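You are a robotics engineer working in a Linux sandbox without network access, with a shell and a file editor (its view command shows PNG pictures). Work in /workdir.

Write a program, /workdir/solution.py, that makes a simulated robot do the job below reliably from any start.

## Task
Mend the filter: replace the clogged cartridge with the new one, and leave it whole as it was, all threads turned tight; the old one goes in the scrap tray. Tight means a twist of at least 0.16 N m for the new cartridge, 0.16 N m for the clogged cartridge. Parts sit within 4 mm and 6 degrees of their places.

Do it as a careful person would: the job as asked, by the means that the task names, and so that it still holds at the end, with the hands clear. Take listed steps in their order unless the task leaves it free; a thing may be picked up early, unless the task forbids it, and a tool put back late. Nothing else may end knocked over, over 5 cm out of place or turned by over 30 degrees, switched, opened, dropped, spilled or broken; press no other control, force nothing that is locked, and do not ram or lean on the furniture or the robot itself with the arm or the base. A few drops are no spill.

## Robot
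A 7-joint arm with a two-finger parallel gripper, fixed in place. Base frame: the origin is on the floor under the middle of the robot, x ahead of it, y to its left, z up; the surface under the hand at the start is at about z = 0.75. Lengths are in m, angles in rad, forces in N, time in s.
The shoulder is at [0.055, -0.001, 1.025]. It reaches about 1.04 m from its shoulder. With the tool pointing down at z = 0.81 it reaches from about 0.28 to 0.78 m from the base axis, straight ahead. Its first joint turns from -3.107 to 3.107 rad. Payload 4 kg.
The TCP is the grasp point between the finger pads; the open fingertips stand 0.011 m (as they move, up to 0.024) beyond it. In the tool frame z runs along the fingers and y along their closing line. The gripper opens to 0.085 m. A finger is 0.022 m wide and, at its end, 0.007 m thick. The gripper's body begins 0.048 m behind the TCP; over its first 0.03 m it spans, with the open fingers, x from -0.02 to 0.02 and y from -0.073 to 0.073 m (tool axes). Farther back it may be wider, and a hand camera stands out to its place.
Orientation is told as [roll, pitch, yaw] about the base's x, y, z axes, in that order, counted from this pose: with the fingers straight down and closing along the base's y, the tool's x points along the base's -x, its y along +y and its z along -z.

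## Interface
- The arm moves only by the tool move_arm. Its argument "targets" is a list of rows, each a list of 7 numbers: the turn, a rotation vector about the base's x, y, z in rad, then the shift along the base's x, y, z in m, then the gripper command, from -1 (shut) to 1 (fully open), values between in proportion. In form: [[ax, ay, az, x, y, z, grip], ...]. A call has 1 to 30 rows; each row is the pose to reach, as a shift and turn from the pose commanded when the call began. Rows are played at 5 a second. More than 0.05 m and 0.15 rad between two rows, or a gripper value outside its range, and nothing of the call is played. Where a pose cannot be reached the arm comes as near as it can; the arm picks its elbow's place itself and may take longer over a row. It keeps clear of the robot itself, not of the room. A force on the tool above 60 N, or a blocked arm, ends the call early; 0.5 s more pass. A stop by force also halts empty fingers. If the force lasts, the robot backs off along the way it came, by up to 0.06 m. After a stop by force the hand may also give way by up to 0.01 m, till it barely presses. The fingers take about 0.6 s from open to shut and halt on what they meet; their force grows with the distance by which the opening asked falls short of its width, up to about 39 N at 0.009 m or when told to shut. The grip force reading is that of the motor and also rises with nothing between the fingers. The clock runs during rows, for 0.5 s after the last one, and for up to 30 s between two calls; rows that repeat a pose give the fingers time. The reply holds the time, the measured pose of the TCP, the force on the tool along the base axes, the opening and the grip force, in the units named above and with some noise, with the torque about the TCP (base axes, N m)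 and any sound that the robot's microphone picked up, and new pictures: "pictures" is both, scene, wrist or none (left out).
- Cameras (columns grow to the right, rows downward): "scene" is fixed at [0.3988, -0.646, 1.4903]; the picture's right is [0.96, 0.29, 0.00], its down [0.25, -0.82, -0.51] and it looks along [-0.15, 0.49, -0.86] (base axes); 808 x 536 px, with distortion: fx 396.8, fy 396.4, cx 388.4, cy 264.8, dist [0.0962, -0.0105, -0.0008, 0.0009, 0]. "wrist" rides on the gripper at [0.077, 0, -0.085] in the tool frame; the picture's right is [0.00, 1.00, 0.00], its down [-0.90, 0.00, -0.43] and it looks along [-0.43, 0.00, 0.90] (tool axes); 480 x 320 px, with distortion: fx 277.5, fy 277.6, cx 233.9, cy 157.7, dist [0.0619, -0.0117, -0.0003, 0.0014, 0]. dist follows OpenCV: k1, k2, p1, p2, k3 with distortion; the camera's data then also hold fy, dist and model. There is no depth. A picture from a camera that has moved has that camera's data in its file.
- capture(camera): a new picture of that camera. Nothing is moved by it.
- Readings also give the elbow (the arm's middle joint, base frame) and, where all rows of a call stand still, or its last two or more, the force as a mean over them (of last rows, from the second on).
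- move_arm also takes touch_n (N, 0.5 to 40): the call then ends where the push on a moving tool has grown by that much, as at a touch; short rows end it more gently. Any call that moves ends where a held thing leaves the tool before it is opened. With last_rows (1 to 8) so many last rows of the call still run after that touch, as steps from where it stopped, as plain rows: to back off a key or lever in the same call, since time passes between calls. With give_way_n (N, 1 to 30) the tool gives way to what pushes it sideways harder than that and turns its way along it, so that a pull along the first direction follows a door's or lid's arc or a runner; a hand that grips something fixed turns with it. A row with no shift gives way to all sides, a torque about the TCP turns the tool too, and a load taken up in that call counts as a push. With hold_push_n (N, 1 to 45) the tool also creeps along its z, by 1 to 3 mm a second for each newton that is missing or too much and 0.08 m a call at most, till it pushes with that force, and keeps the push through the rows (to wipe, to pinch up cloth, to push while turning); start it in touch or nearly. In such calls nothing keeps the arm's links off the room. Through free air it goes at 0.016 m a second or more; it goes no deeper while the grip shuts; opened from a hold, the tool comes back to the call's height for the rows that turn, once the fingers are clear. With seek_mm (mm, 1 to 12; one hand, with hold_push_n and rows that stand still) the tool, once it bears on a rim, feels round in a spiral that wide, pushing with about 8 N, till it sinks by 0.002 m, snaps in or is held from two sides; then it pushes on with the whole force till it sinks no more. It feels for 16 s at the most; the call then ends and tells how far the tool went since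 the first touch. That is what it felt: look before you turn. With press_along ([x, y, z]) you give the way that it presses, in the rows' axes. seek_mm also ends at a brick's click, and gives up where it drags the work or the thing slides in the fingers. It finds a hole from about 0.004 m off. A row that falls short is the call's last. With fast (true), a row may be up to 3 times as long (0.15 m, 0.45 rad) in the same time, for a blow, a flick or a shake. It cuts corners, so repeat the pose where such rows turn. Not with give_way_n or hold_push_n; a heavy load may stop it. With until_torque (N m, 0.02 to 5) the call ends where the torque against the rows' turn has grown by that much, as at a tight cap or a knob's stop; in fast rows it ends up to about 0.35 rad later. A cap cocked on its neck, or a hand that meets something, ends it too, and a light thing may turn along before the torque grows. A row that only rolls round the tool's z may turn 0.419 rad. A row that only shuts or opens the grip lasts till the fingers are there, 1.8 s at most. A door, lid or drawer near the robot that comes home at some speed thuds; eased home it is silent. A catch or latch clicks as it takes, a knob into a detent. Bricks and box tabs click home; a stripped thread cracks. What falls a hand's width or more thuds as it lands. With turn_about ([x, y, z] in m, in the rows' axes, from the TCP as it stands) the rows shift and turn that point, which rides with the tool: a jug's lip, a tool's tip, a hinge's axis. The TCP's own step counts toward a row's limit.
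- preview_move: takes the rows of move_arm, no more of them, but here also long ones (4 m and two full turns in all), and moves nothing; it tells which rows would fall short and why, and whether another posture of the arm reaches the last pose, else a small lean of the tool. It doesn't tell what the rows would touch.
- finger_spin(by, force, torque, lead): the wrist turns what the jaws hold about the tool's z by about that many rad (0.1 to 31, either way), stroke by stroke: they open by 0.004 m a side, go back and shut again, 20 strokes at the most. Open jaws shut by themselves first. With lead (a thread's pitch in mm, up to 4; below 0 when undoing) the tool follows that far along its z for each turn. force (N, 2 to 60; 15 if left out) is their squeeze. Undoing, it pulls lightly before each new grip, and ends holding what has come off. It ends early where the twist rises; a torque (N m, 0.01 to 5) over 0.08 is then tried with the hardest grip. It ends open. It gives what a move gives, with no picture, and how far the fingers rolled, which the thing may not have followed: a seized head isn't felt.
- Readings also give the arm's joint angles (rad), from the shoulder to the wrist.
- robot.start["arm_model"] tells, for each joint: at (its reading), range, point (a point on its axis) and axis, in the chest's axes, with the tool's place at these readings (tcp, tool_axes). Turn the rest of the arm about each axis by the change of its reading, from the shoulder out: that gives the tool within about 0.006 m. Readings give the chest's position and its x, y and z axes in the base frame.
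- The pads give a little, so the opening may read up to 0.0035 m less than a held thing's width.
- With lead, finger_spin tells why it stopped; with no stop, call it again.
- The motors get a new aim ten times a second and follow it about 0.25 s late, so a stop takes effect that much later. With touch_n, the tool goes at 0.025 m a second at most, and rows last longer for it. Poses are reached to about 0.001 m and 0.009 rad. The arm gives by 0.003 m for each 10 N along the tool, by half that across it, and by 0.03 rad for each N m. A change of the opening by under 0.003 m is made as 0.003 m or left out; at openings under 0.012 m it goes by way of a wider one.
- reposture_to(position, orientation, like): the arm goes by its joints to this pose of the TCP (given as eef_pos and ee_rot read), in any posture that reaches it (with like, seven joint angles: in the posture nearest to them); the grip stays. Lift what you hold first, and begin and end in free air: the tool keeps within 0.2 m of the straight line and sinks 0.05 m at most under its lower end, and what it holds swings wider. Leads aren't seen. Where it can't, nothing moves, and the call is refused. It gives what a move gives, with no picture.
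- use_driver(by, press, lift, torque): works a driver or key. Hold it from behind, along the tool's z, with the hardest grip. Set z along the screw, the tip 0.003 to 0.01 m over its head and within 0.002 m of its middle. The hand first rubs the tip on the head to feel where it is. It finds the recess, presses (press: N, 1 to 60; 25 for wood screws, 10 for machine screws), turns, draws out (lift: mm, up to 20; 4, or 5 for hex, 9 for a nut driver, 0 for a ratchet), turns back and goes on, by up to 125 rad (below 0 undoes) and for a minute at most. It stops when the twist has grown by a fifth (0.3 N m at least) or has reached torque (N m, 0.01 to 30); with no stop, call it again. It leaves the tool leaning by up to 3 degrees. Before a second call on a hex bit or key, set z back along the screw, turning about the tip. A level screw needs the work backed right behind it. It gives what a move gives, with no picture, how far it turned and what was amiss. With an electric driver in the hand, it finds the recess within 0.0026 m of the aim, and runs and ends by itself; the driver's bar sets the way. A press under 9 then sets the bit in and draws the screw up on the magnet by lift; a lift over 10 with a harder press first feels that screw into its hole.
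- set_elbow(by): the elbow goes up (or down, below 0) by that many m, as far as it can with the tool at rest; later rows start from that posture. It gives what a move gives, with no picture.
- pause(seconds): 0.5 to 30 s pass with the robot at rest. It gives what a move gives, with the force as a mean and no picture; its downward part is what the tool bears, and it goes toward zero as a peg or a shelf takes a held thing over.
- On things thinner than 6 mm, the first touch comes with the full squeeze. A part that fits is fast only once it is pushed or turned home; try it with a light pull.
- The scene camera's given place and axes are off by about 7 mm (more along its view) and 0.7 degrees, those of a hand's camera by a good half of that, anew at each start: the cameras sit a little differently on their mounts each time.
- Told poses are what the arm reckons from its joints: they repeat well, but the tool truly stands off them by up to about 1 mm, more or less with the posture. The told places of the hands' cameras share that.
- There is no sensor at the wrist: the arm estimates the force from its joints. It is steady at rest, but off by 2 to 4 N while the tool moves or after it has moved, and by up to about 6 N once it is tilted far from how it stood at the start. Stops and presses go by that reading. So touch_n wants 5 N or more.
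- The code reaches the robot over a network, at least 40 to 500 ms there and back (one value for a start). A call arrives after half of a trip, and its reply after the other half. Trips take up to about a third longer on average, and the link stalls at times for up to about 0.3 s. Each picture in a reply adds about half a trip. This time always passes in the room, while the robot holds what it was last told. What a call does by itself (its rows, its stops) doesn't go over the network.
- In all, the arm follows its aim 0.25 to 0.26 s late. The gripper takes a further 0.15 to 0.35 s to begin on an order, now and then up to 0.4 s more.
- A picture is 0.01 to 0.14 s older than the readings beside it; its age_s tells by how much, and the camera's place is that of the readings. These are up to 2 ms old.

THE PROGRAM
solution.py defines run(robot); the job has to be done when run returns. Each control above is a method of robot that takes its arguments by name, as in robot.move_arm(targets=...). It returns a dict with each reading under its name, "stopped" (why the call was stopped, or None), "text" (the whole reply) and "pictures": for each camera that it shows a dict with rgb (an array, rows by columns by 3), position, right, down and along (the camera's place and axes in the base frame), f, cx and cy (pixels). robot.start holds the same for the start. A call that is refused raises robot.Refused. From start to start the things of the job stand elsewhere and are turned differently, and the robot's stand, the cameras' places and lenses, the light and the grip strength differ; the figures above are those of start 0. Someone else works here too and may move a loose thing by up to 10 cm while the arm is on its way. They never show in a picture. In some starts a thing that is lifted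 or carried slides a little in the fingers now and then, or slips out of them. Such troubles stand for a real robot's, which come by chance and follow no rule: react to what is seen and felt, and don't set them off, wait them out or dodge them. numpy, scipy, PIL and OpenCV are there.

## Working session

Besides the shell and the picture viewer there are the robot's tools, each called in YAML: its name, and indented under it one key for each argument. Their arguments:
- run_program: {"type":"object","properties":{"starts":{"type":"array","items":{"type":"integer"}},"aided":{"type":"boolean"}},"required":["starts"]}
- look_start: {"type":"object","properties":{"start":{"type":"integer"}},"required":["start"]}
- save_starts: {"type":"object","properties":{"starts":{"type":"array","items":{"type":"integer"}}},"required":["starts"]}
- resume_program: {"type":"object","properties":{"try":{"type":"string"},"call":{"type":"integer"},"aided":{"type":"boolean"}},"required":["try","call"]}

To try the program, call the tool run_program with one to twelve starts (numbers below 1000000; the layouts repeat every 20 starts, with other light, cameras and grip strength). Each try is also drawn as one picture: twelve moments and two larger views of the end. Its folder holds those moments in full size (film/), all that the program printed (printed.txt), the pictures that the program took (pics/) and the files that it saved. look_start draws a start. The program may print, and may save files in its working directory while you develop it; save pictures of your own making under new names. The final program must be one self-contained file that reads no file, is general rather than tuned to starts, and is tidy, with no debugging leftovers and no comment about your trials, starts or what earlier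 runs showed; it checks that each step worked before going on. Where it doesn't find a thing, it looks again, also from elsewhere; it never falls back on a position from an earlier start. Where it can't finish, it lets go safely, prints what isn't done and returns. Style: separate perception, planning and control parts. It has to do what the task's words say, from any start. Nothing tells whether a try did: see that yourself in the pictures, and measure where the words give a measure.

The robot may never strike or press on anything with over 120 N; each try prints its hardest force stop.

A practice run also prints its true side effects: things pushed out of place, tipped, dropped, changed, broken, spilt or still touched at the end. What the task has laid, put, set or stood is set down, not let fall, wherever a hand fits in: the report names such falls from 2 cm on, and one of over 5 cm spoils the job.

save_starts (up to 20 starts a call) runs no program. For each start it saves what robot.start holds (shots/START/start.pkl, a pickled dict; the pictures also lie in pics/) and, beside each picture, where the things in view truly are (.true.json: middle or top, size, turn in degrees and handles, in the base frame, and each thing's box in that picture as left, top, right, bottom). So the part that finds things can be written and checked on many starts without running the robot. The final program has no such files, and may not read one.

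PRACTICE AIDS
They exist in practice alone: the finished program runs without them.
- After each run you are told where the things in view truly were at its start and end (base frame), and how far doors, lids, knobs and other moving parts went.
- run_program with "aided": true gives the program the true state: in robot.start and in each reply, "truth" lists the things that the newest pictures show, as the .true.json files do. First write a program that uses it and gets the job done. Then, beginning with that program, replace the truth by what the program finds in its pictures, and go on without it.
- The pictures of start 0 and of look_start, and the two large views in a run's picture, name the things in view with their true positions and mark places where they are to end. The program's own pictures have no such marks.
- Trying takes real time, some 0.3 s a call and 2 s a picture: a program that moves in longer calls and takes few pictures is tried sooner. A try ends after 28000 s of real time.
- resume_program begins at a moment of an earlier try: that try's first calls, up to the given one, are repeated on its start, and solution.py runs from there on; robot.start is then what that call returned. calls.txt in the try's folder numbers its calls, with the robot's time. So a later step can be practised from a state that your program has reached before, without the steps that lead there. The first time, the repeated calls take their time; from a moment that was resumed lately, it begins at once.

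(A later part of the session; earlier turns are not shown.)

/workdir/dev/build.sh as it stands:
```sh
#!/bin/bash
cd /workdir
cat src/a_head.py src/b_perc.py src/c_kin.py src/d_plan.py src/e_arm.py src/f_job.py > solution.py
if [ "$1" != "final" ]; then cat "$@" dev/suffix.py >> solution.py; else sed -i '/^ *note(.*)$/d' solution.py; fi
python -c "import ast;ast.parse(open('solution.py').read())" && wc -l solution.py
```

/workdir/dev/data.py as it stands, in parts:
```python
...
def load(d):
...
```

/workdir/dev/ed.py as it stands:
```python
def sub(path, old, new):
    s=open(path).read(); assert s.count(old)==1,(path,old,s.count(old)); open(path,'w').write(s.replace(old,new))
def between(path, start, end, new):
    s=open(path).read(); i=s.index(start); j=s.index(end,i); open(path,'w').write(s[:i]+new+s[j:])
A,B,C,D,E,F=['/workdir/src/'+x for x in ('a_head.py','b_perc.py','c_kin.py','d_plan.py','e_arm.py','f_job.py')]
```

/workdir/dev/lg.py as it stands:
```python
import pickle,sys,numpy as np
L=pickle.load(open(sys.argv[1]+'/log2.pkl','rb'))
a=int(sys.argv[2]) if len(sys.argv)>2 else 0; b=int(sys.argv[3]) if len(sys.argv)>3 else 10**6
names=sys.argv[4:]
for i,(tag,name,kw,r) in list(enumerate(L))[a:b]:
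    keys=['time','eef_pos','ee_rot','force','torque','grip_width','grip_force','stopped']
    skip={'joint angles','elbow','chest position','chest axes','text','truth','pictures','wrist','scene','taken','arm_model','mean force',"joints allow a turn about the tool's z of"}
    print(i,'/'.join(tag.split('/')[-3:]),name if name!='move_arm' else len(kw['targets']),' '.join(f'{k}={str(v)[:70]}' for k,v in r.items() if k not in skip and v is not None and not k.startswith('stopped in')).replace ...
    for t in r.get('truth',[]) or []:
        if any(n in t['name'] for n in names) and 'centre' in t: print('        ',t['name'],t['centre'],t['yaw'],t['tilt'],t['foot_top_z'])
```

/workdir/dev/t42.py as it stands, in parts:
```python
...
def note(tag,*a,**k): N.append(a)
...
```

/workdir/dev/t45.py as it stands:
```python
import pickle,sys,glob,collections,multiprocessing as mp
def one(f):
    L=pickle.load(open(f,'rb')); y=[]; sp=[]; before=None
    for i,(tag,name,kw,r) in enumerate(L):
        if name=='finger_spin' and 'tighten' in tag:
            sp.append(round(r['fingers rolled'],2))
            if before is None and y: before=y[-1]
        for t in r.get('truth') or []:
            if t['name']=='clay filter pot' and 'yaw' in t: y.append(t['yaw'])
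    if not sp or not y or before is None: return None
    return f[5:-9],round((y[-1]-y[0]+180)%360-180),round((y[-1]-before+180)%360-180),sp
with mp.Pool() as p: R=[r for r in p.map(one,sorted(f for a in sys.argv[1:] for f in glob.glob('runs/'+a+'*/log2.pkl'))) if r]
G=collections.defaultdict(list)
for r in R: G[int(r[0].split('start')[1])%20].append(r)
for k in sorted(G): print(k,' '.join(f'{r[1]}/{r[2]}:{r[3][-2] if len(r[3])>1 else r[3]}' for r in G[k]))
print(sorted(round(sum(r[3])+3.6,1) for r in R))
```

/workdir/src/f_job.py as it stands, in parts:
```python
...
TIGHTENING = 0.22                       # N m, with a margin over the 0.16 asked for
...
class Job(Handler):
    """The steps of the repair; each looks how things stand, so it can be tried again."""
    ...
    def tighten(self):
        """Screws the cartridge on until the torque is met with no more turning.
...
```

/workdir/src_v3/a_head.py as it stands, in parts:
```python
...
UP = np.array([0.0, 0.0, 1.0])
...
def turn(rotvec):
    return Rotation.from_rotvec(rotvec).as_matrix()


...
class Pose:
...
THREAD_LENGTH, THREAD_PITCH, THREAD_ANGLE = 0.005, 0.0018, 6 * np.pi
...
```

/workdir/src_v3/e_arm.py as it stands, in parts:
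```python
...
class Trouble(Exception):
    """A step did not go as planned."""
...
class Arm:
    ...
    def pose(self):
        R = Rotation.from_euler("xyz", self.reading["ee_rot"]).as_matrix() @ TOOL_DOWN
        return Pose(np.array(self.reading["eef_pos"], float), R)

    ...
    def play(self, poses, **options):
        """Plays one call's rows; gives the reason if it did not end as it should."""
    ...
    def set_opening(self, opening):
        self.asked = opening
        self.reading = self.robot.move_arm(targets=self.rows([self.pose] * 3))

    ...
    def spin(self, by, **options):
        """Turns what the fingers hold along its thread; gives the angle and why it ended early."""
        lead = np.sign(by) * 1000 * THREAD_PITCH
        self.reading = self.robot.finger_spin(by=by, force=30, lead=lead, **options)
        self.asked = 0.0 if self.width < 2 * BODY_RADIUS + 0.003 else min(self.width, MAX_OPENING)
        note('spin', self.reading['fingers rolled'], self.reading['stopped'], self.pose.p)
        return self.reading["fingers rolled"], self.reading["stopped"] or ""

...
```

```bash
cd /workdir && for d in 047_start354 048_start354 047_start358 049_start358; do echo $d; python - $d <<'E'
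import pickle,sys
L=pickle.load(open('runs/'+sys.argv[1]+'/log2.pkl','rb'))
on=False
for i,(tag,name,kw,r) in enumerate(L):
    if 'start_thread' in tag or 'tighten' in tag: on=True
    if 'close_filter' in tag: break
    if on:
        T={t['name']:t for t in r.get('truth') or [] if 'centre' in t}
        n=T.get('new cartridge'); p=T.get('clay filter pot')
        print(i,tag.split('/')[-2:],r.get('fingers rolled'),r.get('strokes'),r.get('ee_rot'),n and (n['yaw'],n['foot_top_z'],n['tilt']),p and p['yaw'])
print([r['text'] for t,n,k,r in L if n=='finger_spin'][-1][:900])
E
done
```

```text
047_start354
127 ['start_thread', 'turn_pressing'] None None [0.0, 0.009, -2.435] (-1.0, [0.776, 0.883], 0) -81.0
128 ['start_thread', 'turn_pressing'] None None [-0.002, 0.003, 2.043] (-105.0, [0.775, 0.882], 0) -81.0
129 ['start_thread', 'is_anchored'] None None [-0.002, 0.006, 2.045] (-105.0, [0.775, 0.882], 0) -81.0
130 ['tighten', 'spin'] 13.788 5 [0.014, 0.007, 0.833] (-175.0, [0.772, 0.879], 0) -81.0
131 ['tighten', 'spin'] 1.239 3 [-0.003, -0.009, 2.487] (99.0, [0.771, 0.878], 0) -88.0
132 ['tighten', 'spin'] 0.0 2 [-0.005, -0.009, 2.475] (97.0, [0.771, 0.878], 0) -90.0
133 ['withdraw', 'set_opening'] None None [-0.005, -0.009, 2.475] (97.0, [0.771, 0.878], 0) -90.0
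134 ['fit_new', 'withdraw'] None None [-0.005, -0.009, 2.475] (97.0, [0.771, 0.878], 0) -90.0
135 ['rise', 'move'] None None [-0.005, -0.009, 2.475] (97.0, [0.771, 0.878], 0) -90.0
136 ['withdraw', 'set_opening'] None None [-0.005, -0.009, 2.475] (97.0, [0.771, 0.878], 0) -90.0
137 ['travel', 'move'] None None [0.002, 0.003, -2.443] (97.0, [0.771, 0.878], 0) -90.0
138 ['look_into_pot', 'look'] None None None (97.0, [0.771, 0.878], 0) -90.0
time: 544.3
eef_pos: [0.5451, 0.4122, 0.8585]
ee_rot: [-0.005, -0.009, 2.475]
force: [1.6, -1.7, 0.8]
mean force: [1.67, -1.52, 0.82]
torque: [0.19, 0.28, -0.02]
grip_width: 0.0728
grip_force: 0.1
joint angles: [0.77, 0.939, 0.173, 0.979, -0.159, 1.232, -1.281]
elbow: [0.308, 0.233, 1.2719]
chest position: [-0.0001, 0.0001, 1.0249]
chest axes: [[1.0, 0.0, 0.0], [0.0, 1.0, 0.0], [0.0, 0.0, 1.0]]
fingers rolled: 0.0
strokes: 2
stopped: the twist at the wrist rose to the torque asked for
048_start354
1 ['spin', 'spin'] 13.788 5 [0.014, 0.0, 0.831] (-174.0, [0.772, 0.879], 0) -81.0
2 ['spin', 'spin'] 0.454 1 [0.014, -0.01, 1.435] (160.0, [0.771, 0.878], 0) -81.0
3 ['spin', 'spin'] 0.209 1 [0.014, -0.01, 1.232] (148.0, [0.771, 0.878], 0) -81.0
4 ['spin', 'spin'] 0.209 1 [0.014, -0.005, 1.032] (137.0, [0.771, 0.878], 0) -81.0
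5 ['spin', 'spin'] 0.209 1 [0.002, -0.017, 1.794] (125.0, [0.771, 0.878], 0) -81.0
6 ['spin', 'spin'] 0.209 1 [0.002, -0.012, 1.588] (114.0, [0.771, 0.878], 0) -81.0
7 ['spin', 'spin'] 0.017 2 [0.004, -0.013, 1.543] (110.0, [0.771, 0.878], 0) -81.0
8 ['withdraw', 'set_opening'] None None [0.004, -0.013, 1.543] (110.0, [0.771, 0.878], 0) -81.0
9 ['withdraw'] None None [0.004, -0.013, 1.543] (110.0, [0.771, 0.878], 0) -81.0
10 ['rise', 'move'] None None [0.004, -0.013, 1.543] (110.0, [0.771, 0.878], 0) -81.0
11 ['withdraw', 'set_opening'] None None [0.004, -0.013, 1.543] (110.0, [0.771, 0.878], 0) -81.0
12 ['look'] None None None (110.0, [0.771, 0.878], 0) -81.0
time: 561.6
eef_pos: [0.5448, 0.4121, 0.8584]
ee_rot: [0.004, -0.013, 1.543]
force: [2.0, -1.6, -0.4]
mean force: [1.89, -1.53, -0.42]
torque: [0.22, 0.37, -0.07]
grip_width: 0.0733
grip_force: 0.0
joint angles: [0.848, 0.948, 0.368, 0.991, -0.326, 1.248, -2.121]
elbow: [0.2908, 0.2531, 1.2679]
chest position: [-0.0001, 0.0001, 1.0249]
chest axes: [[1.0, 0.0, 0.0], [0.0, 1.0, 0.0], [0.0, 0.0, 1.0]]
fingers rolled: 0.017
strokes: 2
stopped: the twist at the wrist rose to the torque asked for
047_start358
137 ['start_thread', 'turn_pressing'] None None [0.0, 0.0, 2.182] (32.0, [0.776, 0.883], 0) -158.0
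138 ['start_thread', 'turn_pressing'] None None [0.0, -0.002, 0.386] (-71.0, [0.775, 0.882], 0) -158.0
139 ['start_thread', 'is_anchored'] None None [0.0, -0.002, 0.388] (-71.0, [0.775, 0.882], 0) -158.0
140 ['tighten', 'spin'] 13.963 5 [-0.005, -0.005, -1.018] (-152.0, [0.772, 0.879], 0) -158.0
141 ['tighten', 'spin'] 1.239 3 [0.002, 0.0, 0.813] (134.0, [0.771, 0.878], 0) -165.0
142 ['tighten', 'spin'] 0.0 2 [0.002, 0.0, 0.805] (132.0, [0.771, 0.878], 0) -165.0
143 ['withdraw', 'set_opening'] None None [0.002, 0.0, 0.805] (132.0, [0.771, 0.878], 0) -165.0
144 ['fit_new', 'withdraw'] None None [0.002, 0.0, 0.805] (132.0, [0.771, 0.878], 0) -165.0
145 ['rise', 'move'] None None [0.002, 0.0, 0.805] (132.0, [0.771, 0.878], 0) -165.0
146 ['withdraw', 'set_opening'] None None [0.002, 0.0, 0.805] (132.0, [0.771, 0.878], 0) -165.0
147 ['travel', 'move'] None None [0.002, 0.0, 2.18] (132.0, [0.771, 0.878], 0) -165.0
148 ['look_into_pot', 'look'] None None None (132.0, [0.771, 0.878], 0) -165.0
time: 539.5
eef_pos: [0.4096, -0.504, 0.8598]
ee_rot: [0.002, 0.0, 0.805]
force: [1.0, 1.2, 1.8]
mean force: [1.07, 1.36, 1.88]
torque: [-0.24, 0.11, -0.2]
grip_width: 0.0737
grip_force: 0.1
joint angles: [-0.759, 0.906, 0.461, 1.107, -0.382, 1.211, -1.14]
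elbow: [0.2973, -0.233, 1.282]
chest position: [-0.0001, 0.0001, 1.0247]
chest axes: [[1.0, 0.0, 0.0], [0.0, 1.0, 0.0], [0.0, 0.0, 1.0]]
fingers rolled: 0.0
strokes: 2
stopped: the twist at the wrist rose to the torque asked for
049_start358
1 ['spin', 'spin'] 13.963 5 [-0.004, -0.006, -1.019] (-152.0, [0.772, 0.879], 0) -158.0
2 ['spin', 'spin'] 0.279 1 [-0.005, -0.002, -0.241] (-169.0, [0.771, 0.878], 0) -158.0
3 ['spin', 'spin'] 0.209 1 [-0.005, -0.002, -0.44] (-180.0, [0.771, 0.878], 0) -158.0
4 ['spin', 'spin'] 0.209 1 [-0.005, -0.002, -0.644] (168.0, [0.771, 0.878], 0) -158.0
5 ['spin', 'spin'] 0.209 1 [-0.005, -0.002, -0.841] (157.0, [0.771, 0.878], 0) -158.0
6 ['spin', 'spin'] 0.017 2 [-0.007, -0.002, -0.085] (145.0, [0.771, 0.878], 0) -158.0
7 ['withdraw', 'set_opening'] None None [-0.007, -0.002, -0.085] (145.0, [0.771, 0.878], 0) -158.0
8 ['withdraw'] None None [-0.007, -0.002, -0.085] (145.0, [0.771, 0.878], 0) -158.0
9 ['rise', 'move'] None None [-0.007, -0.002, -0.085] (145.0, [0.771, 0.878], 0) -158.0
10 ['withdraw', 'set_opening'] None None [-0.007, -0.002, -0.085] (145.0, [0.771, 0.878], 0) -158.0
11 ['look'] None None None (145.0, [0.771, 0.878], 0) -158.0
time: 552.2
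eef_pos: [0.4104, -0.5034, 0.8612]
ee_rot: [-0.007, -0.002, -0.085]
force: [1.5, 0.8, 3.1]
mean force: [1.6, 0.82, 2.98]
torque: [-0.22, 0.06, -0.12]
grip_width: 0.0725
grip_force: 0.0
joint angles: [-0.675, 0.93, 0.649, 1.119, -0.534, 1.244, -1.943]
elbow: [0.3211, -0.218, 1.2731]
chest position: [-0.0001, 0.0001, 1.0247]
chest axes: [[1.0, 0.0, 0.0], [0.0, 1.0, 0.0], [0.0, 0.0, 1.0]]
fingers rolled: 0.017
strokes: 2
stopped: the twist at the wrist rose to the torque asked for
```

```bash
cd /workdir && cat > dev/_res.py <<'E'


def run(robot):
    robot.start = dict(robot.start, pictures={'scene': None})
    job = Job(robot); arm = job.arm; arm.asked = 0.0
    def yaws():
        T = {t['name']: t for t in arm.reading['truth'] if 'yaw' in t}
        return T['new cartridge']['yaw'], T['clay filter pot']['yaw']
    def mean_tz(n=40):
        return np.mean([robot.pause(seconds=0.5)['torque'][2] for _ in range(n)])
    print(arm.spin(14.0, torque=0.1), yaws())
    for _ in range(10):
        r = arm.spin(0.2, torque=0.09); print(r, yaws())
        if r[1]: break
    arm.set_opening(0.07); zero = mean_tz(); arm.set_opening(0.0); print('zero', zero, mean_tz())
    for i in range(12):
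        arm.play([Pose(arm.pose.p, turn(UP * -0.03) @ arm.pose.R)] * 3)
        print(i, round(arm.reading['ee_rot'][2], 3), yaws(), round(mean_tz(25) - zero, 3))
E
dev/build.sh dev/_res.py
```

```text
2171 solution.py
```

resume_program:
  try: "047_start358"
  call: 139
  aided: true

```text
start 358: the program ran to its end; ended at 1014 s after 400 calls; force stops 0; side effects: cf candle is still touched; picture: runs/050_start358/film.png
truly, at the start (base frame, m): clay filter pot middle [0.41, -0.504, 0.82], turned -158.0 degrees; clay filter lid middle [0.41, -0.504, 0.908], turned -158.0 degrees; new cartridge middle [0.314, -0.759, 0.776], turned 9.0 degrees; scrap tray top [0.195, -0.635, 0.754], turned -150.0 degrees
truly, at the end (base frame, m): clay filter pot middle [0.41, -0.503, 0.82], turned -160.0 degrees; clay filter lid middle [0.49, -0.294, 0.776], turned -158.0 degrees; new cartridge middle [0.41, -0.503, 0.825], turned 136.0 degrees; clogged cartridge middle [0.198, -0.635, 0.807], turned 41.0 degrees; scrap tray middle [0.195, -0.635, 0.767], turned -150.0 degrees; leaflet middle [0.61, -0.744, 0.883], turned -126.0 degrees
(13.963, '') (-152.0, -158.0)
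(0.209, '') (-164.0, -158.0)
(0.209, '') (-175.0, -158.0)
(0.209, '') (173.0, -158.0)
(0.209, '') (162.0, -158.0)
(0.017, 'the twist at the wrist rose to the torque asked for') (155.0, -158.0)
zero -0.1345 -0.13575
0 -0.876 (154.0, -158.0) 0.212
1 -0.909 (152.0, -159.0) 0.247
2 -0.937 (151.0, -159.0) 0.218
3 -0.967 (149.0, -159.0) 0.304
4 -0.996 (147.0, -159.0) 0.311
5 -1.03 (145.0, -159.0) 0.291
6 -1.056 (144.0, -159.0) 0.373
7 -1.086 (142.0, -159.0) 0.317
8 -1.116 (141.0, -159.0) 0.303
9 -1.147 (139.0, -159.0) 0.176
10 -1.178 (137.0, -159.0) 0.395
11 -1.206 (136.0, -160.0) 0.226
```

```bash
cd /workdir && python - <<'E'
exec(open('/workdir/dev/ed.py').read())
between(F,"    def tighten(self):","    def fit_new",'''    def tighten(self):
        """Screws the cartridge on until the torque is met twice with no turning in between.

        Near the seat the strokes are short, so that the pot is not swung along.
        """
        stop = ""
        for _ in range(24):
            stroke = float(np.clip(abs(THREAD_ANGLE - self.wound) - 1.0, 0.2, 14.0))
            before, (rolled, stop) = stop, self.arm.spin(stroke, torque=TIGHTENING)
            self.wound += rolled
            if "torque" in before and "torque" in stop and rolled < 0.1:
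                note('wound', self.wound)
                if self.wound < THREAD_ANGLE - 2.5:
                    raise Trouble("the new cartridge jams before it is home")
                return
        raise Trouble("the new cartridge does not turn tight")

''')
E
dev/build.sh /dev/null
```

```text
2154 solution.py
```

run_program:
  starts: [361,381,367,387,378,374,362,363,364,365,366,379]
  aided: true

```text
start 361: the program ran to its end; ended at 535 s after 132 calls; force stops 0; side effects: none; picture: runs/051_start361/film.png
truly, at the start (base frame, m): clay filter pot middle [0.421, -0.49, 0.82], turned -142.0 degrees; clay filter lid middle [0.421, -0.49, 0.908], turned -142.0 degrees; new cartridge middle [0.279, -0.831, 0.776], turned -179.0 degrees; scrap tray top [0.189, -0.548, 0.754], turned -141.0 degrees
truly, at the end (base frame, m): clay filter pot middle [0.421, -0.49, 0.82], turned -142.0 degrees; clay filter lid middle [0.421, -0.489, 0.908], turned -142.0 degrees; clogged cartridge middle [0.19, -0.549, 0.807], turned 71.0 degrees; scrap tray top [0.189, -0.548, 0.754], turned -141.0 degrees; scrap tray middle [0.189, -0.548, 0.767], turned -141.0 degrees; leaflet middle [0.682, -0.706, 0.883], turned -128.0 degrees
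Done.

start 381: the program ran to its end; ended at 608 s after 172 calls; force stops 0; side effects: none; picture: runs/051_start381/film.png
truly, at the start (base frame, m): clay filter pot middle [0.421, -0.49, 0.82], turned -142.0 degrees; clay filter lid middle [0.421, -0.49, 0.908], turned -142.0 degrees; new cartridge middle [0.279, -0.831, 0.776], turned -179.0 degrees; scrap tray top [0.189, -0.548, 0.754], turned -141.0 degrees
truly, at the end (base frame, m): clay filter pot middle [0.42, -0.49, 0.82], turned -142.0 degrees; clay filter lid middle [0.421, -0.49, 0.908], turned -145.0 degrees; clogged cartridge middle [0.19, -0.55, 0.807], turned 60.0 degrees; scrap tray top [0.189, -0.548, 0.754], turned -141.0 degrees; scrap tray middle [0.189, -0.548, 0.767], turned -141.0 degrees; leaflet middle [0.682, -0.706, 0.883], turned -128.0 degrees
TROUBLE 124 a part has slipped out of the fingers
TROUBLE 145 a part has slipped out of the fingers
Done.

start 367: the program ran to its end; ended at 561 s after 152 calls; force stops 0; side effects: none; picture: runs/051_start367/film.png
truly, at the start (base frame, m): clay filter pot middle [0.255, -0.589, 0.82], turned 165.0 degrees; clay filter lid middle [0.255, -0.589, 0.908], turned 165.0 degrees; new cartridge middle [0.005, -0.759, 0.776], turned -32.0 degrees; scrap tray top [0.011, -0.563, 0.754], turned 163.0 degrees; scrap tray middle [0.011, -0.563, 0.767], turned 163.0 degrees
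truly, at the end (base frame, m): clay filter pot middle [0.254, -0.587, 0.82], turned 165.0 degrees; clay filter lid middle [0.255, -0.588, 0.908], turned 165.0 degrees; clogged cartridge middle [0.012, -0.566, 0.807], turned 20.0 degrees; scrap tray top [0.011, -0.563, 0.754], turned 163.0 degrees; scrap tray middle [0.011, -0.563, 0.767], turned 163.0 degrees; leaflet middle [0.361, -0.882, 0.883], turned 178.0 degrees
Done.

start 387: the program ran to its end; ended at 558 s after 148 calls; force stops 0; side effects: none; picture: runs/051_start387/film.png
truly, at the start (base frame, m): clay filter pot middle [0.255, -0.589, 0.82], turned 165.0 degrees; clay filter lid middle [0.255, -0.589, 0.908], turned 165.0 degrees; new cartridge middle [0.005, -0.759, 0.776], turned -32.0 degrees; scrap tray top [0.011, -0.563, 0.754], turned 163.0 degrees; scrap tray middle [0.011, -0.563, 0.767], turned 163.0 degrees
truly, at the end (base frame, m): clay filter pot middle [0.255, -0.588, 0.82], turned 165.0 degrees; clay filter lid middle [0.255, -0.589, 0.908], turned 165.0 degrees; clogged cartridge middle [0.012, -0.566, 0.807], turned 18.0 degrees; scrap tray top [0.011, -0.563, 0.754], turned 163.0 degrees; leaflet middle [0.361, -0.882, 0.883], turned 178.0 degrees; scrap tray middle [0.011, -0.563, 0.767], turned 163.0 degrees
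Done.

start 378: the program ran to its end; ended at 527 s after 130 calls; force stops 0; side effects: none; picture: runs/051_start378/film.png
truly, at the start (base frame, m): clay filter pot middle [0.41, -0.504, 0.82], turned -158.0 degrees; clay filter lid middle [0.41, -0.504, 0.908], turned -158.0 degrees; new cartridge middle [0.313, -0.759, 0.776], turned 9.0 degrees; scrap tray top [0.195, -0.635, 0.754], turned -150.0 degrees
truly, at the end (base frame, m): clay filter pot middle [0.409, -0.503, 0.82], turned -158.0 degrees; clay filter lid middle [0.41, -0.502, 0.908], turned -158.0 degrees; clogged cartridge middle [0.197, -0.635, 0.807], turned 44.0 degrees; scrap tray top [0.195, -0.635, 0.754], turned -150.0 degrees; leaflet middle [0.609, -0.745, 0.883], turned -126.0 degrees; scrap tray middle [0.195, -0.635, 0.767], turned -150.0 degrees
Done.

start 374: the program ran to its end; ended at 568 s after 151 calls; force stops 0; side effects: none; picture: runs/051_start374/film.png
truly, at the start (base frame, m): clay filter pot middle [0.546, 0.413, 0.82], turned -81.0 degrees; clay filter lid middle [0.546, 0.413, 0.908], turned -81.0 degrees; new cartridge middle [0.879, 0.306, 0.776], turned -25.0 degrees; scrap tray top [0.696, 0.177, 0.754], turned -140.0 degrees
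truly, at the end (base frame, m): clay filter pot middle [0.545, 0.413, 0.82], turned -81.0 degrees; clay filter lid middle [0.546, 0.413, 0.908], turned -81.0 degrees; clogged cartridge middle [0.697, 0.178, 0.807], turned 133.0 degrees; scrap tray top [0.696, 0.177, 0.754], turned -140.0 degrees; scrap tray middle [0.696, 0.177, 0.767], turned -140.0 degrees; leaflet middle [0.822, 0.645, 0.883], turned -41.0 degrees
Done.

start 362: the program ran to its end; ended at 521 s after 130 calls; force stops 0; side effects: none; picture: runs/051_start362/film.png
truly, at the start (base frame, m): clay filter pot middle [0.599, -0.196, 0.82], turned -140.0 degrees; clay filter lid middle [0.599, -0.196, 0.908], turned -140.0 degrees; new cartridge middle [0.629, -0.487, 0.776], turned 174.0 degrees; scrap tray top [0.45, -0.486, 0.754], turned -83.0 degrees; scrap tray middle [0.45, -0.486, 0.767], turned -83.0 degrees
truly, at the end (base frame, m): clay filter pot middle [0.599, -0.196, 0.82], turned -140.0 degrees; clay filter lid middle [0.599, -0.196, 0.908], turned -140.0 degrees; clogged cartridge middle [0.451, -0.483, 0.807], turned 55.0 degrees; scrap tray top [0.45, -0.486, 0.754], turned -83.0 degrees; leaflet middle [0.882, -0.162, 0.883], turned -98.0 degrees; scrap tray middle [0.45, -0.486, 0.767], turned -83.0 degrees
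Done.

start 363: the program ran to its end; ended at 519 s after 133 calls; force stops 0; side effects: none; picture: runs/051_start363/film.png
truly, at the start (base frame, m): clay filter pot middle [0.349, -0.485, 0.82], turned -146.0 degrees; clay filter lid middle [0.349, -0.485, 0.908], turned -146.0 degrees; new cartridge middle [0.281, -0.696, 0.776], turned -148.0 degrees; scrap tray top [0.135, -0.598, 0.754], turned -144.0 degrees
truly, at the end (base frame, m): clay filter pot middle [0.348, -0.485, 0.82], turned -146.0 degrees; clay filter lid middle [0.35, -0.485, 0.908], turned -146.0 degrees; clogged cartridge middle [0.137, -0.599, 0.807], turned 72.0 degrees; scrap tray top [0.135, -0.598, 0.754], turned -144.0 degrees; scrap tray middle [0.135, -0.598, 0.767], turned -144.0 degrees; leaflet middle [0.624, -0.636, 0.883], turned -135.0 degrees
Done.

start 364: the program ran to its end; ended at 513 s after 131 calls; force stops 0; side effects: none; picture: runs/051_start364/film.png
truly, at the start (base frame, m): clay filter pot middle [0.247, -0.523, 0.82], turned 161.0 degrees; clay filter lid middle [0.247, -0.523, 0.908], turned 161.0 degrees; new cartridge middle [0.183, -0.764, 0.776], turned 103.0 degrees; scrap tray top [0.006, -0.622, 0.754], turned -134.0 degrees; leaflet middle [0.532, -0.661, 0.883], turned -139.0 degrees
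truly, at the end (base frame, m): clay filter pot middle [0.247, -0.522, 0.82], turned 161.0 degrees; clay filter lid middle [0.247, -0.522, 0.908], turned 161.0 degrees; clogged cartridge middle [0.007, -0.623, 0.807], turned 19.0 degrees; scrap tray top [0.006, -0.622, 0.754], turned -134.0 degrees; leaflet middle [0.532, -0.661, 0.883], turned -139.0 degrees; scrap tray middle [0.006, -0.622, 0.767], turned -134.0 degrees
Done.

start 365: the program ran to its end; ended at 610 s after 185 calls; force stops 0; side effects: none; picture: runs/051_start365/film.png
truly, at the start (base frame, m): clay filter pot middle [0.382, -0.487, 0.82], turned -115.0 degrees; clay filter lid middle [0.382, -0.487, 0.908], turned -115.0 degrees; new cartridge middle [0.312, -0.723, 0.776], turned -127.0 degrees; scrap tray top [0.159, -0.62, 0.754], turned -121.0 degrees; scrap tray middle [0.159, -0.62, 0.767], turned -121.0 degrees
truly, at the end (base frame, m): clay filter pot middle [0.382, -0.488, 0.82], turned -115.0 degrees; clay filter lid middle [0.383, -0.487, 0.908], turned -115.0 degrees; clogged cartridge middle [0.161, -0.622, 0.807], turned 91.0 degrees; scrap tray top [0.159, -0.62, 0.754], turned -121.0 degrees; leaflet middle [0.603, -0.668, 0.883], turned -140.0 degrees; scrap tray middle [0.159, -0.62, 0.767], turned -121.0 degrees
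TROUBLE 25 a part has slipped out of the fingers
TROUBLE 45 a part has slipped out of the fingers
Done.

start 366: the program ran to its end; ended at 545 s after 147 calls; force stops 0; side effects: none; picture: runs/051_start366/film.png
truly, at the start (base frame, m): clay filter pot middle [0.371, -0.398, 0.82], turned -149.0 degrees; clay filter lid middle [0.371, -0.398, 0.908], turned -149.0 degrees; new cartridge middle [0.206, -0.663, 0.776], turned -85.0 degrees; scrap tray top [0.069, -0.487, 0.754], turned -160.0 degrees; scrap tray middle [0.069, -0.487, 0.767], turned -160.0 degrees
truly, at the end (base frame, m): clay filter pot middle [0.37, -0.398, 0.82], turned -149.0 degrees; clay filter lid middle [0.371, -0.398, 0.908], turned -149.0 degrees; clogged cartridge middle [0.072, -0.488, 0.807], turned 55.0 degrees; scrap tray top [0.069, -0.487, 0.754], turned -160.0 degrees; leaflet middle [0.526, -0.649, 0.883], turned -133.0 degrees; scrap tray middle [0.069, -0.487, 0.767], turned -160.0 degrees
Done.

start 379: the program ran to its end; ended at 537 s after 154 calls; force stops 0; side effects: none; picture: runs/051_start379/film.png
truly, at the start (base frame, m): clay filter pot middle [0.309, -0.432, 0.82], turned -129.0 degrees; clay filter lid middle [0.309, -0.432, 0.908], turned -129.0 degrees; new cartridge middle [0.192, -0.769, 0.776], turned 151.0 degrees; scrap tray top [0.118, -0.56, 0.754], turned 158.0 degrees
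truly, at the end (base frame, m): clay filter pot middle [0.309, -0.431, 0.82], turned -129.0 degrees; clay filter lid middle [0.31, -0.43, 0.908], turned -133.0 degrees; clogged cartridge middle [0.121, -0.561, 0.807], turned 90.0 degrees; scrap tray top [0.118, -0.56, 0.754], turned 158.0 degrees; scrap tray middle [0.118, -0.56, 0.767], turned 158.0 degrees; leaflet middle [0.61, -0.658, 0.883], turned -136.0 degrees
TROUBLE 129 something lies where the lid was to go
Done.
```

```bash
cd /workdir && python dev/t45.py 051; python dev/margins.py 051 | grep -E "final|wound|stud touch|down"; python dev/lg.py runs/051_start379 119 133 lid pot | cut -c1-260; awk '$1>=119 && $1<=133' runs/051_start379/notes.txt | cut -c1-200 | head -20
```

```text
1 0/0:0.02 0/0:0.02
2 0/0:0.02
3 0/0:0.02
4 0/0:0.02
5 0/0:0.02
6 0/0:0.02
7 0/0:0.02 0/0:0.02
14 0/0:0.02
18 0/0:0.02
19 0/0:0.02
[18.5, 18.5, 18.5, 18.5, 18.5, 18.5, 18.5, 18.5, 18.5, 18.7, 18.7, 18.7]
down 55 -2.89@051_374:50 -2.73@051_362:75 -2.16@051_365:84 -1.84@051_361:75
-down 55 -10.20@051_367:31 -6.71@051_387:31 -6.47@051_379:129 -0.79@051_361:29
stud touch z 12 -1.00@051_365:151 -0.70@051_362:96 -0.70@051_378:96 -0.60@051_361:96
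-stud touch z 12 0.00@051_367:118 0.10@051_379:95 0.20@051_366:110 0.30@051_363:98
wound 12 18.50@051_361:109 18.50@051_362:107 18.50@051_364:107 18.50@051_365:162
-final 12 -1.41@051_363:133 -1.17@051_367:152 -1.12@051_379:154 -1.08@051_378:130
119 pick_up/travel/move 12 time=471.7 p=[0.3582,-0.2128,0.8916] r=[-0.003,0.0,2.215] f=[-1.4,2.1,1.6] t=[-0.23,-0.14,0.18] gwidth=0.0851 gf=0.0
         clay filter pot [0.309, -0.431, 0.82] -129.0 0 [0.75, 0.89]
         clay filter lid [0.359, -0.212, 0.776] -132.0 0 [0.75, 0.803]
120 close_filter/pick_up/look capture 
         clay filter pot [0.309, -0.431, 0.82] -129.0 0 [0.75, 0.89]
         clay filter lid [0.359, -0.212, 0.776] -132.0 0 [0.75, 0.803]
121 pick_up/take/move 6 time=473.6 p=[0.3581,-0.2126,0.8421] r=[-0.004,0.0,2.213] f=[0.1,1.0,1.5] t=[-0.16,0.06,0.15] gwidth=0.0851 gf=0.2
         clay filter pot [0.309, -0.431, 0.82] -129.0 0 [0.75, 0.89]
         clay filter lid [0.359, -0.212, 0.776] -132.0 0 [0.75, 0.803]
122 pick_up/take/feel_towards 13 time=476.7 p=[0.3594,-0.2134,0.8021] r=[0.005,0.004,2.222] f=[0.3,-1.2,4.6] t=[0.24,0.08,0.14] gwidth=0.0851 gf=0.2
         clay filter pot [0.309, -0.431, 0.82] -129.0 0 [0.75, 0.89]
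         clay filter lid [0.359, -0.212, 0.776] -132.0 0 [0.75, 0.803]
123 pick_up/take/set_opening 3 time=479.0 p=[0.3593,-0.2138,0.8021] r=[0.005,0.004,2.222] f=[0.7,-1.0,2.9] t=[0.44,-0.16,0.08] gwidth=0.0352 gf=22.7
         clay filter pot [0.309, -0.431, 0.82] -129.0 0 [0.75, 0.89]
         clay filter lid [0.359, -0.213, 0.776] -132.0 0 [0.75, 0.803]
124 pick_up/lift/move 4 time=480.3 p=[0.3593,-0.2131,0.827] r=[0.005,0.002,2.222] f=[-0.6,1.4,-5.9] t=[-0.25,-0.06,0.14] gwidth=0.0352 gf=22.8
         clay filter pot [0.309, -0.431, 0.82] -129.0 0 [0.75, 0.89]
         clay filter lid [0.359, -0.212, 0.802] -132.0 0 [0.775, 0.828]
125 set_down/travel/move 28 time=486.5 p=[0.3075,-0.4313,0.964] r=[0.002,-0.001,2.22] f=[-0.4,2.6,-3.8] t=[-0.35,0.1,0.13] gwidth=0.0352 gf=22.5
         clay filter pot [0.309, -0.431, 0.82] -129.0 0 [0.75, 0.89]
         clay filter lid [0.308, -0.43, 0.938] -132.0 0 [0.911, 0.965]
126 set_down/check_load/look capture 
         clay filter lid [0.308, -0.43, 0.938] -132.0 0 [0.911, 0.965]
127 set_upright/set_down/move 3 time=487.8 p=[0.3096,-0.4316,0.9642] r=[0.002,-0.001,2.22] f=[-1.1,1.6,-3.8] t=[-0.24,-0.06,0.1] gwidth=0.0352 gf=22.9
         clay filter lid [0.31, -0.431, 0.938] -132.0 0 [0.911, 0.965]
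128 set_down/lower_onto/feel_towards 15 stopped=stopped in row 8: the f on the tool changed by as much as was aske time=490.0 p=[0.3091,-0.432,0.9404] r=[0.004,-0.003,2.22] f=[0.0,1.9,-3.6] t=[-0.31,0.12,0.16] gwidth=0.0355 gf=22.5
         clay filter lid [0.309, -0.43, 0.909] -133.0 0 [0.882, 0.935]
129 set_down/lower_onto/feel_towards 9 stopped=stopped in row 2: the f on the tool changed by as much as was aske time=491.0 p=[0.3092,-0.432,0.9404] r=[0.004,-0.001,2.22] f=[0.3,2.2,-4.3] t=[-0.47,0.27,0.09] gwidth=0.0355 gf=22.7
         clay filter lid [0.309, -0.43, 0.909] -133.0 0 [0.882, 0.935]
130 recover/lift/move 4 time=492.4 p=[0.3096,-0.4318,0.9655] r=[0.002,-0.001,2.22] f=[0.8,-0.5,-6.7] t=[0.04,0.09,-0.04] gwidth=0.0355 gf=22.4
         clay filter lid [0.309, -0.43, 0.934] -133.0 0 [0.907, 0.96]
131 put_aside/check_load/look capture 
         clay filter lid [0.309, -0.43, 0.934] -133.0 0 [0.907, 0.96]
132 set_down/travel/move 29 time=498.9 p=[0.3592,-0.2119,0.8377] r=[-0.002,0.002,2.225] f=[-0.9,0.5,-4.2] t=[-0.1,-0.03,0.23] gwidth=0.0355 gf=22.4
         clay filter lid [0.359, -0.21, 0.806] -132.0 1 [0.778, 0.834]
120 lid 0.97 1.05 1.08 lid_err[-0.6,-0.8]
122 take 0.00114
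126 held 1.12 1.1 1.04 0.991 [-0.9,0.8,0.2] lid_err[-1.5,-0.5]
129 down 0.00647
129 TROUBLE something lies where the lid was to go 
131 held 1.11 1.09 1.04 0.991 [-0.1,0.5,-6.2] lid_err[-0.5,-0.5]
133 held 1.11 1.09 1.04 0.991 [0.2,-0.2,0.0] lid_err[-0.4,-0.8]
```

```bash
cd /workdir && cp -r src src_v4 && dev/build.sh final; grep -n "note\|CALLS\|TROUBLE\|truth\|open(\|pickle" solution.py; awk 'length>100' solution.py; python -m pyflakes solution.py 2>/dev/null; python -c "
import solution; print('ok')"; grep -n "#" solution.py | grep -v "====" | cut -c1-150; cp solution.py final_v1.py
```

```text
2078 solution.py
ok
18:# Geometry
28:MAX_REACH = 0.722                       # from the shoulder to the wrist
126:# The parts, each in a frame whose origin is the middle of its foot.
244:    taken: tuple = ()                   # places where something unseen has been felt
275:# Perception
278:SLIDE = np.eye(6)[[0, 1]]               # freedoms of a round thing on the table
281:# Scores of a cartridge's fit, 2 at the most; less is asked where it was seen before.
400:            red, _, blue = cv2.split(np.minimum(rgb, min(self.optics.balance)))   # glare is white
413:# A shape is a list of convex pieces, each a material and the piece's corner points.
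414:# A piece with no material is not sought; it only blots out the edges that meet it.
923:# Planning
926:TOP_GRIP = CARTRIDGE_LENGTH - 0.021     # TCP above the foot when held from above
928:TOP_GRIP_TILT = 0.15                    # up to this tilt a part counts as held from above
929:MAX_STANDING_TILT = np.radians(72)      # up to this the hand can stand a cartridge up
930:STAND_OFF = 0.05                        # straight run-in before a side grasp
1167:    held: Pose                          # the part in the tool frame
1348:# Control
1493:# Stances of the camera: bearing from the pot, distance from the shoulder, lean and height.
1499:TIGHTENING = 0.22                       # N m, with a margin over the 0.16 asked for
1500:OVER_RIM = RIM_Z + 0.022                # a load's lowest point when it passes over the pot
1501:EARLY_TOUCH = 0.018                     # how much sooner than reckoned a load may bear
1544:        self.sightings = {name: [] for name in LABELS}      # the views that last showed it
1698:        self.lost_load = False          # whether the last trouble was a part that fell
1878:        self.wound = THREAD_ANGLE       # how far the cartridge on the stud is screwed on
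2062:    errors = (Trouble, robot.Refused, ValueError, cv2.error)    # the last two: a fit that fails
```

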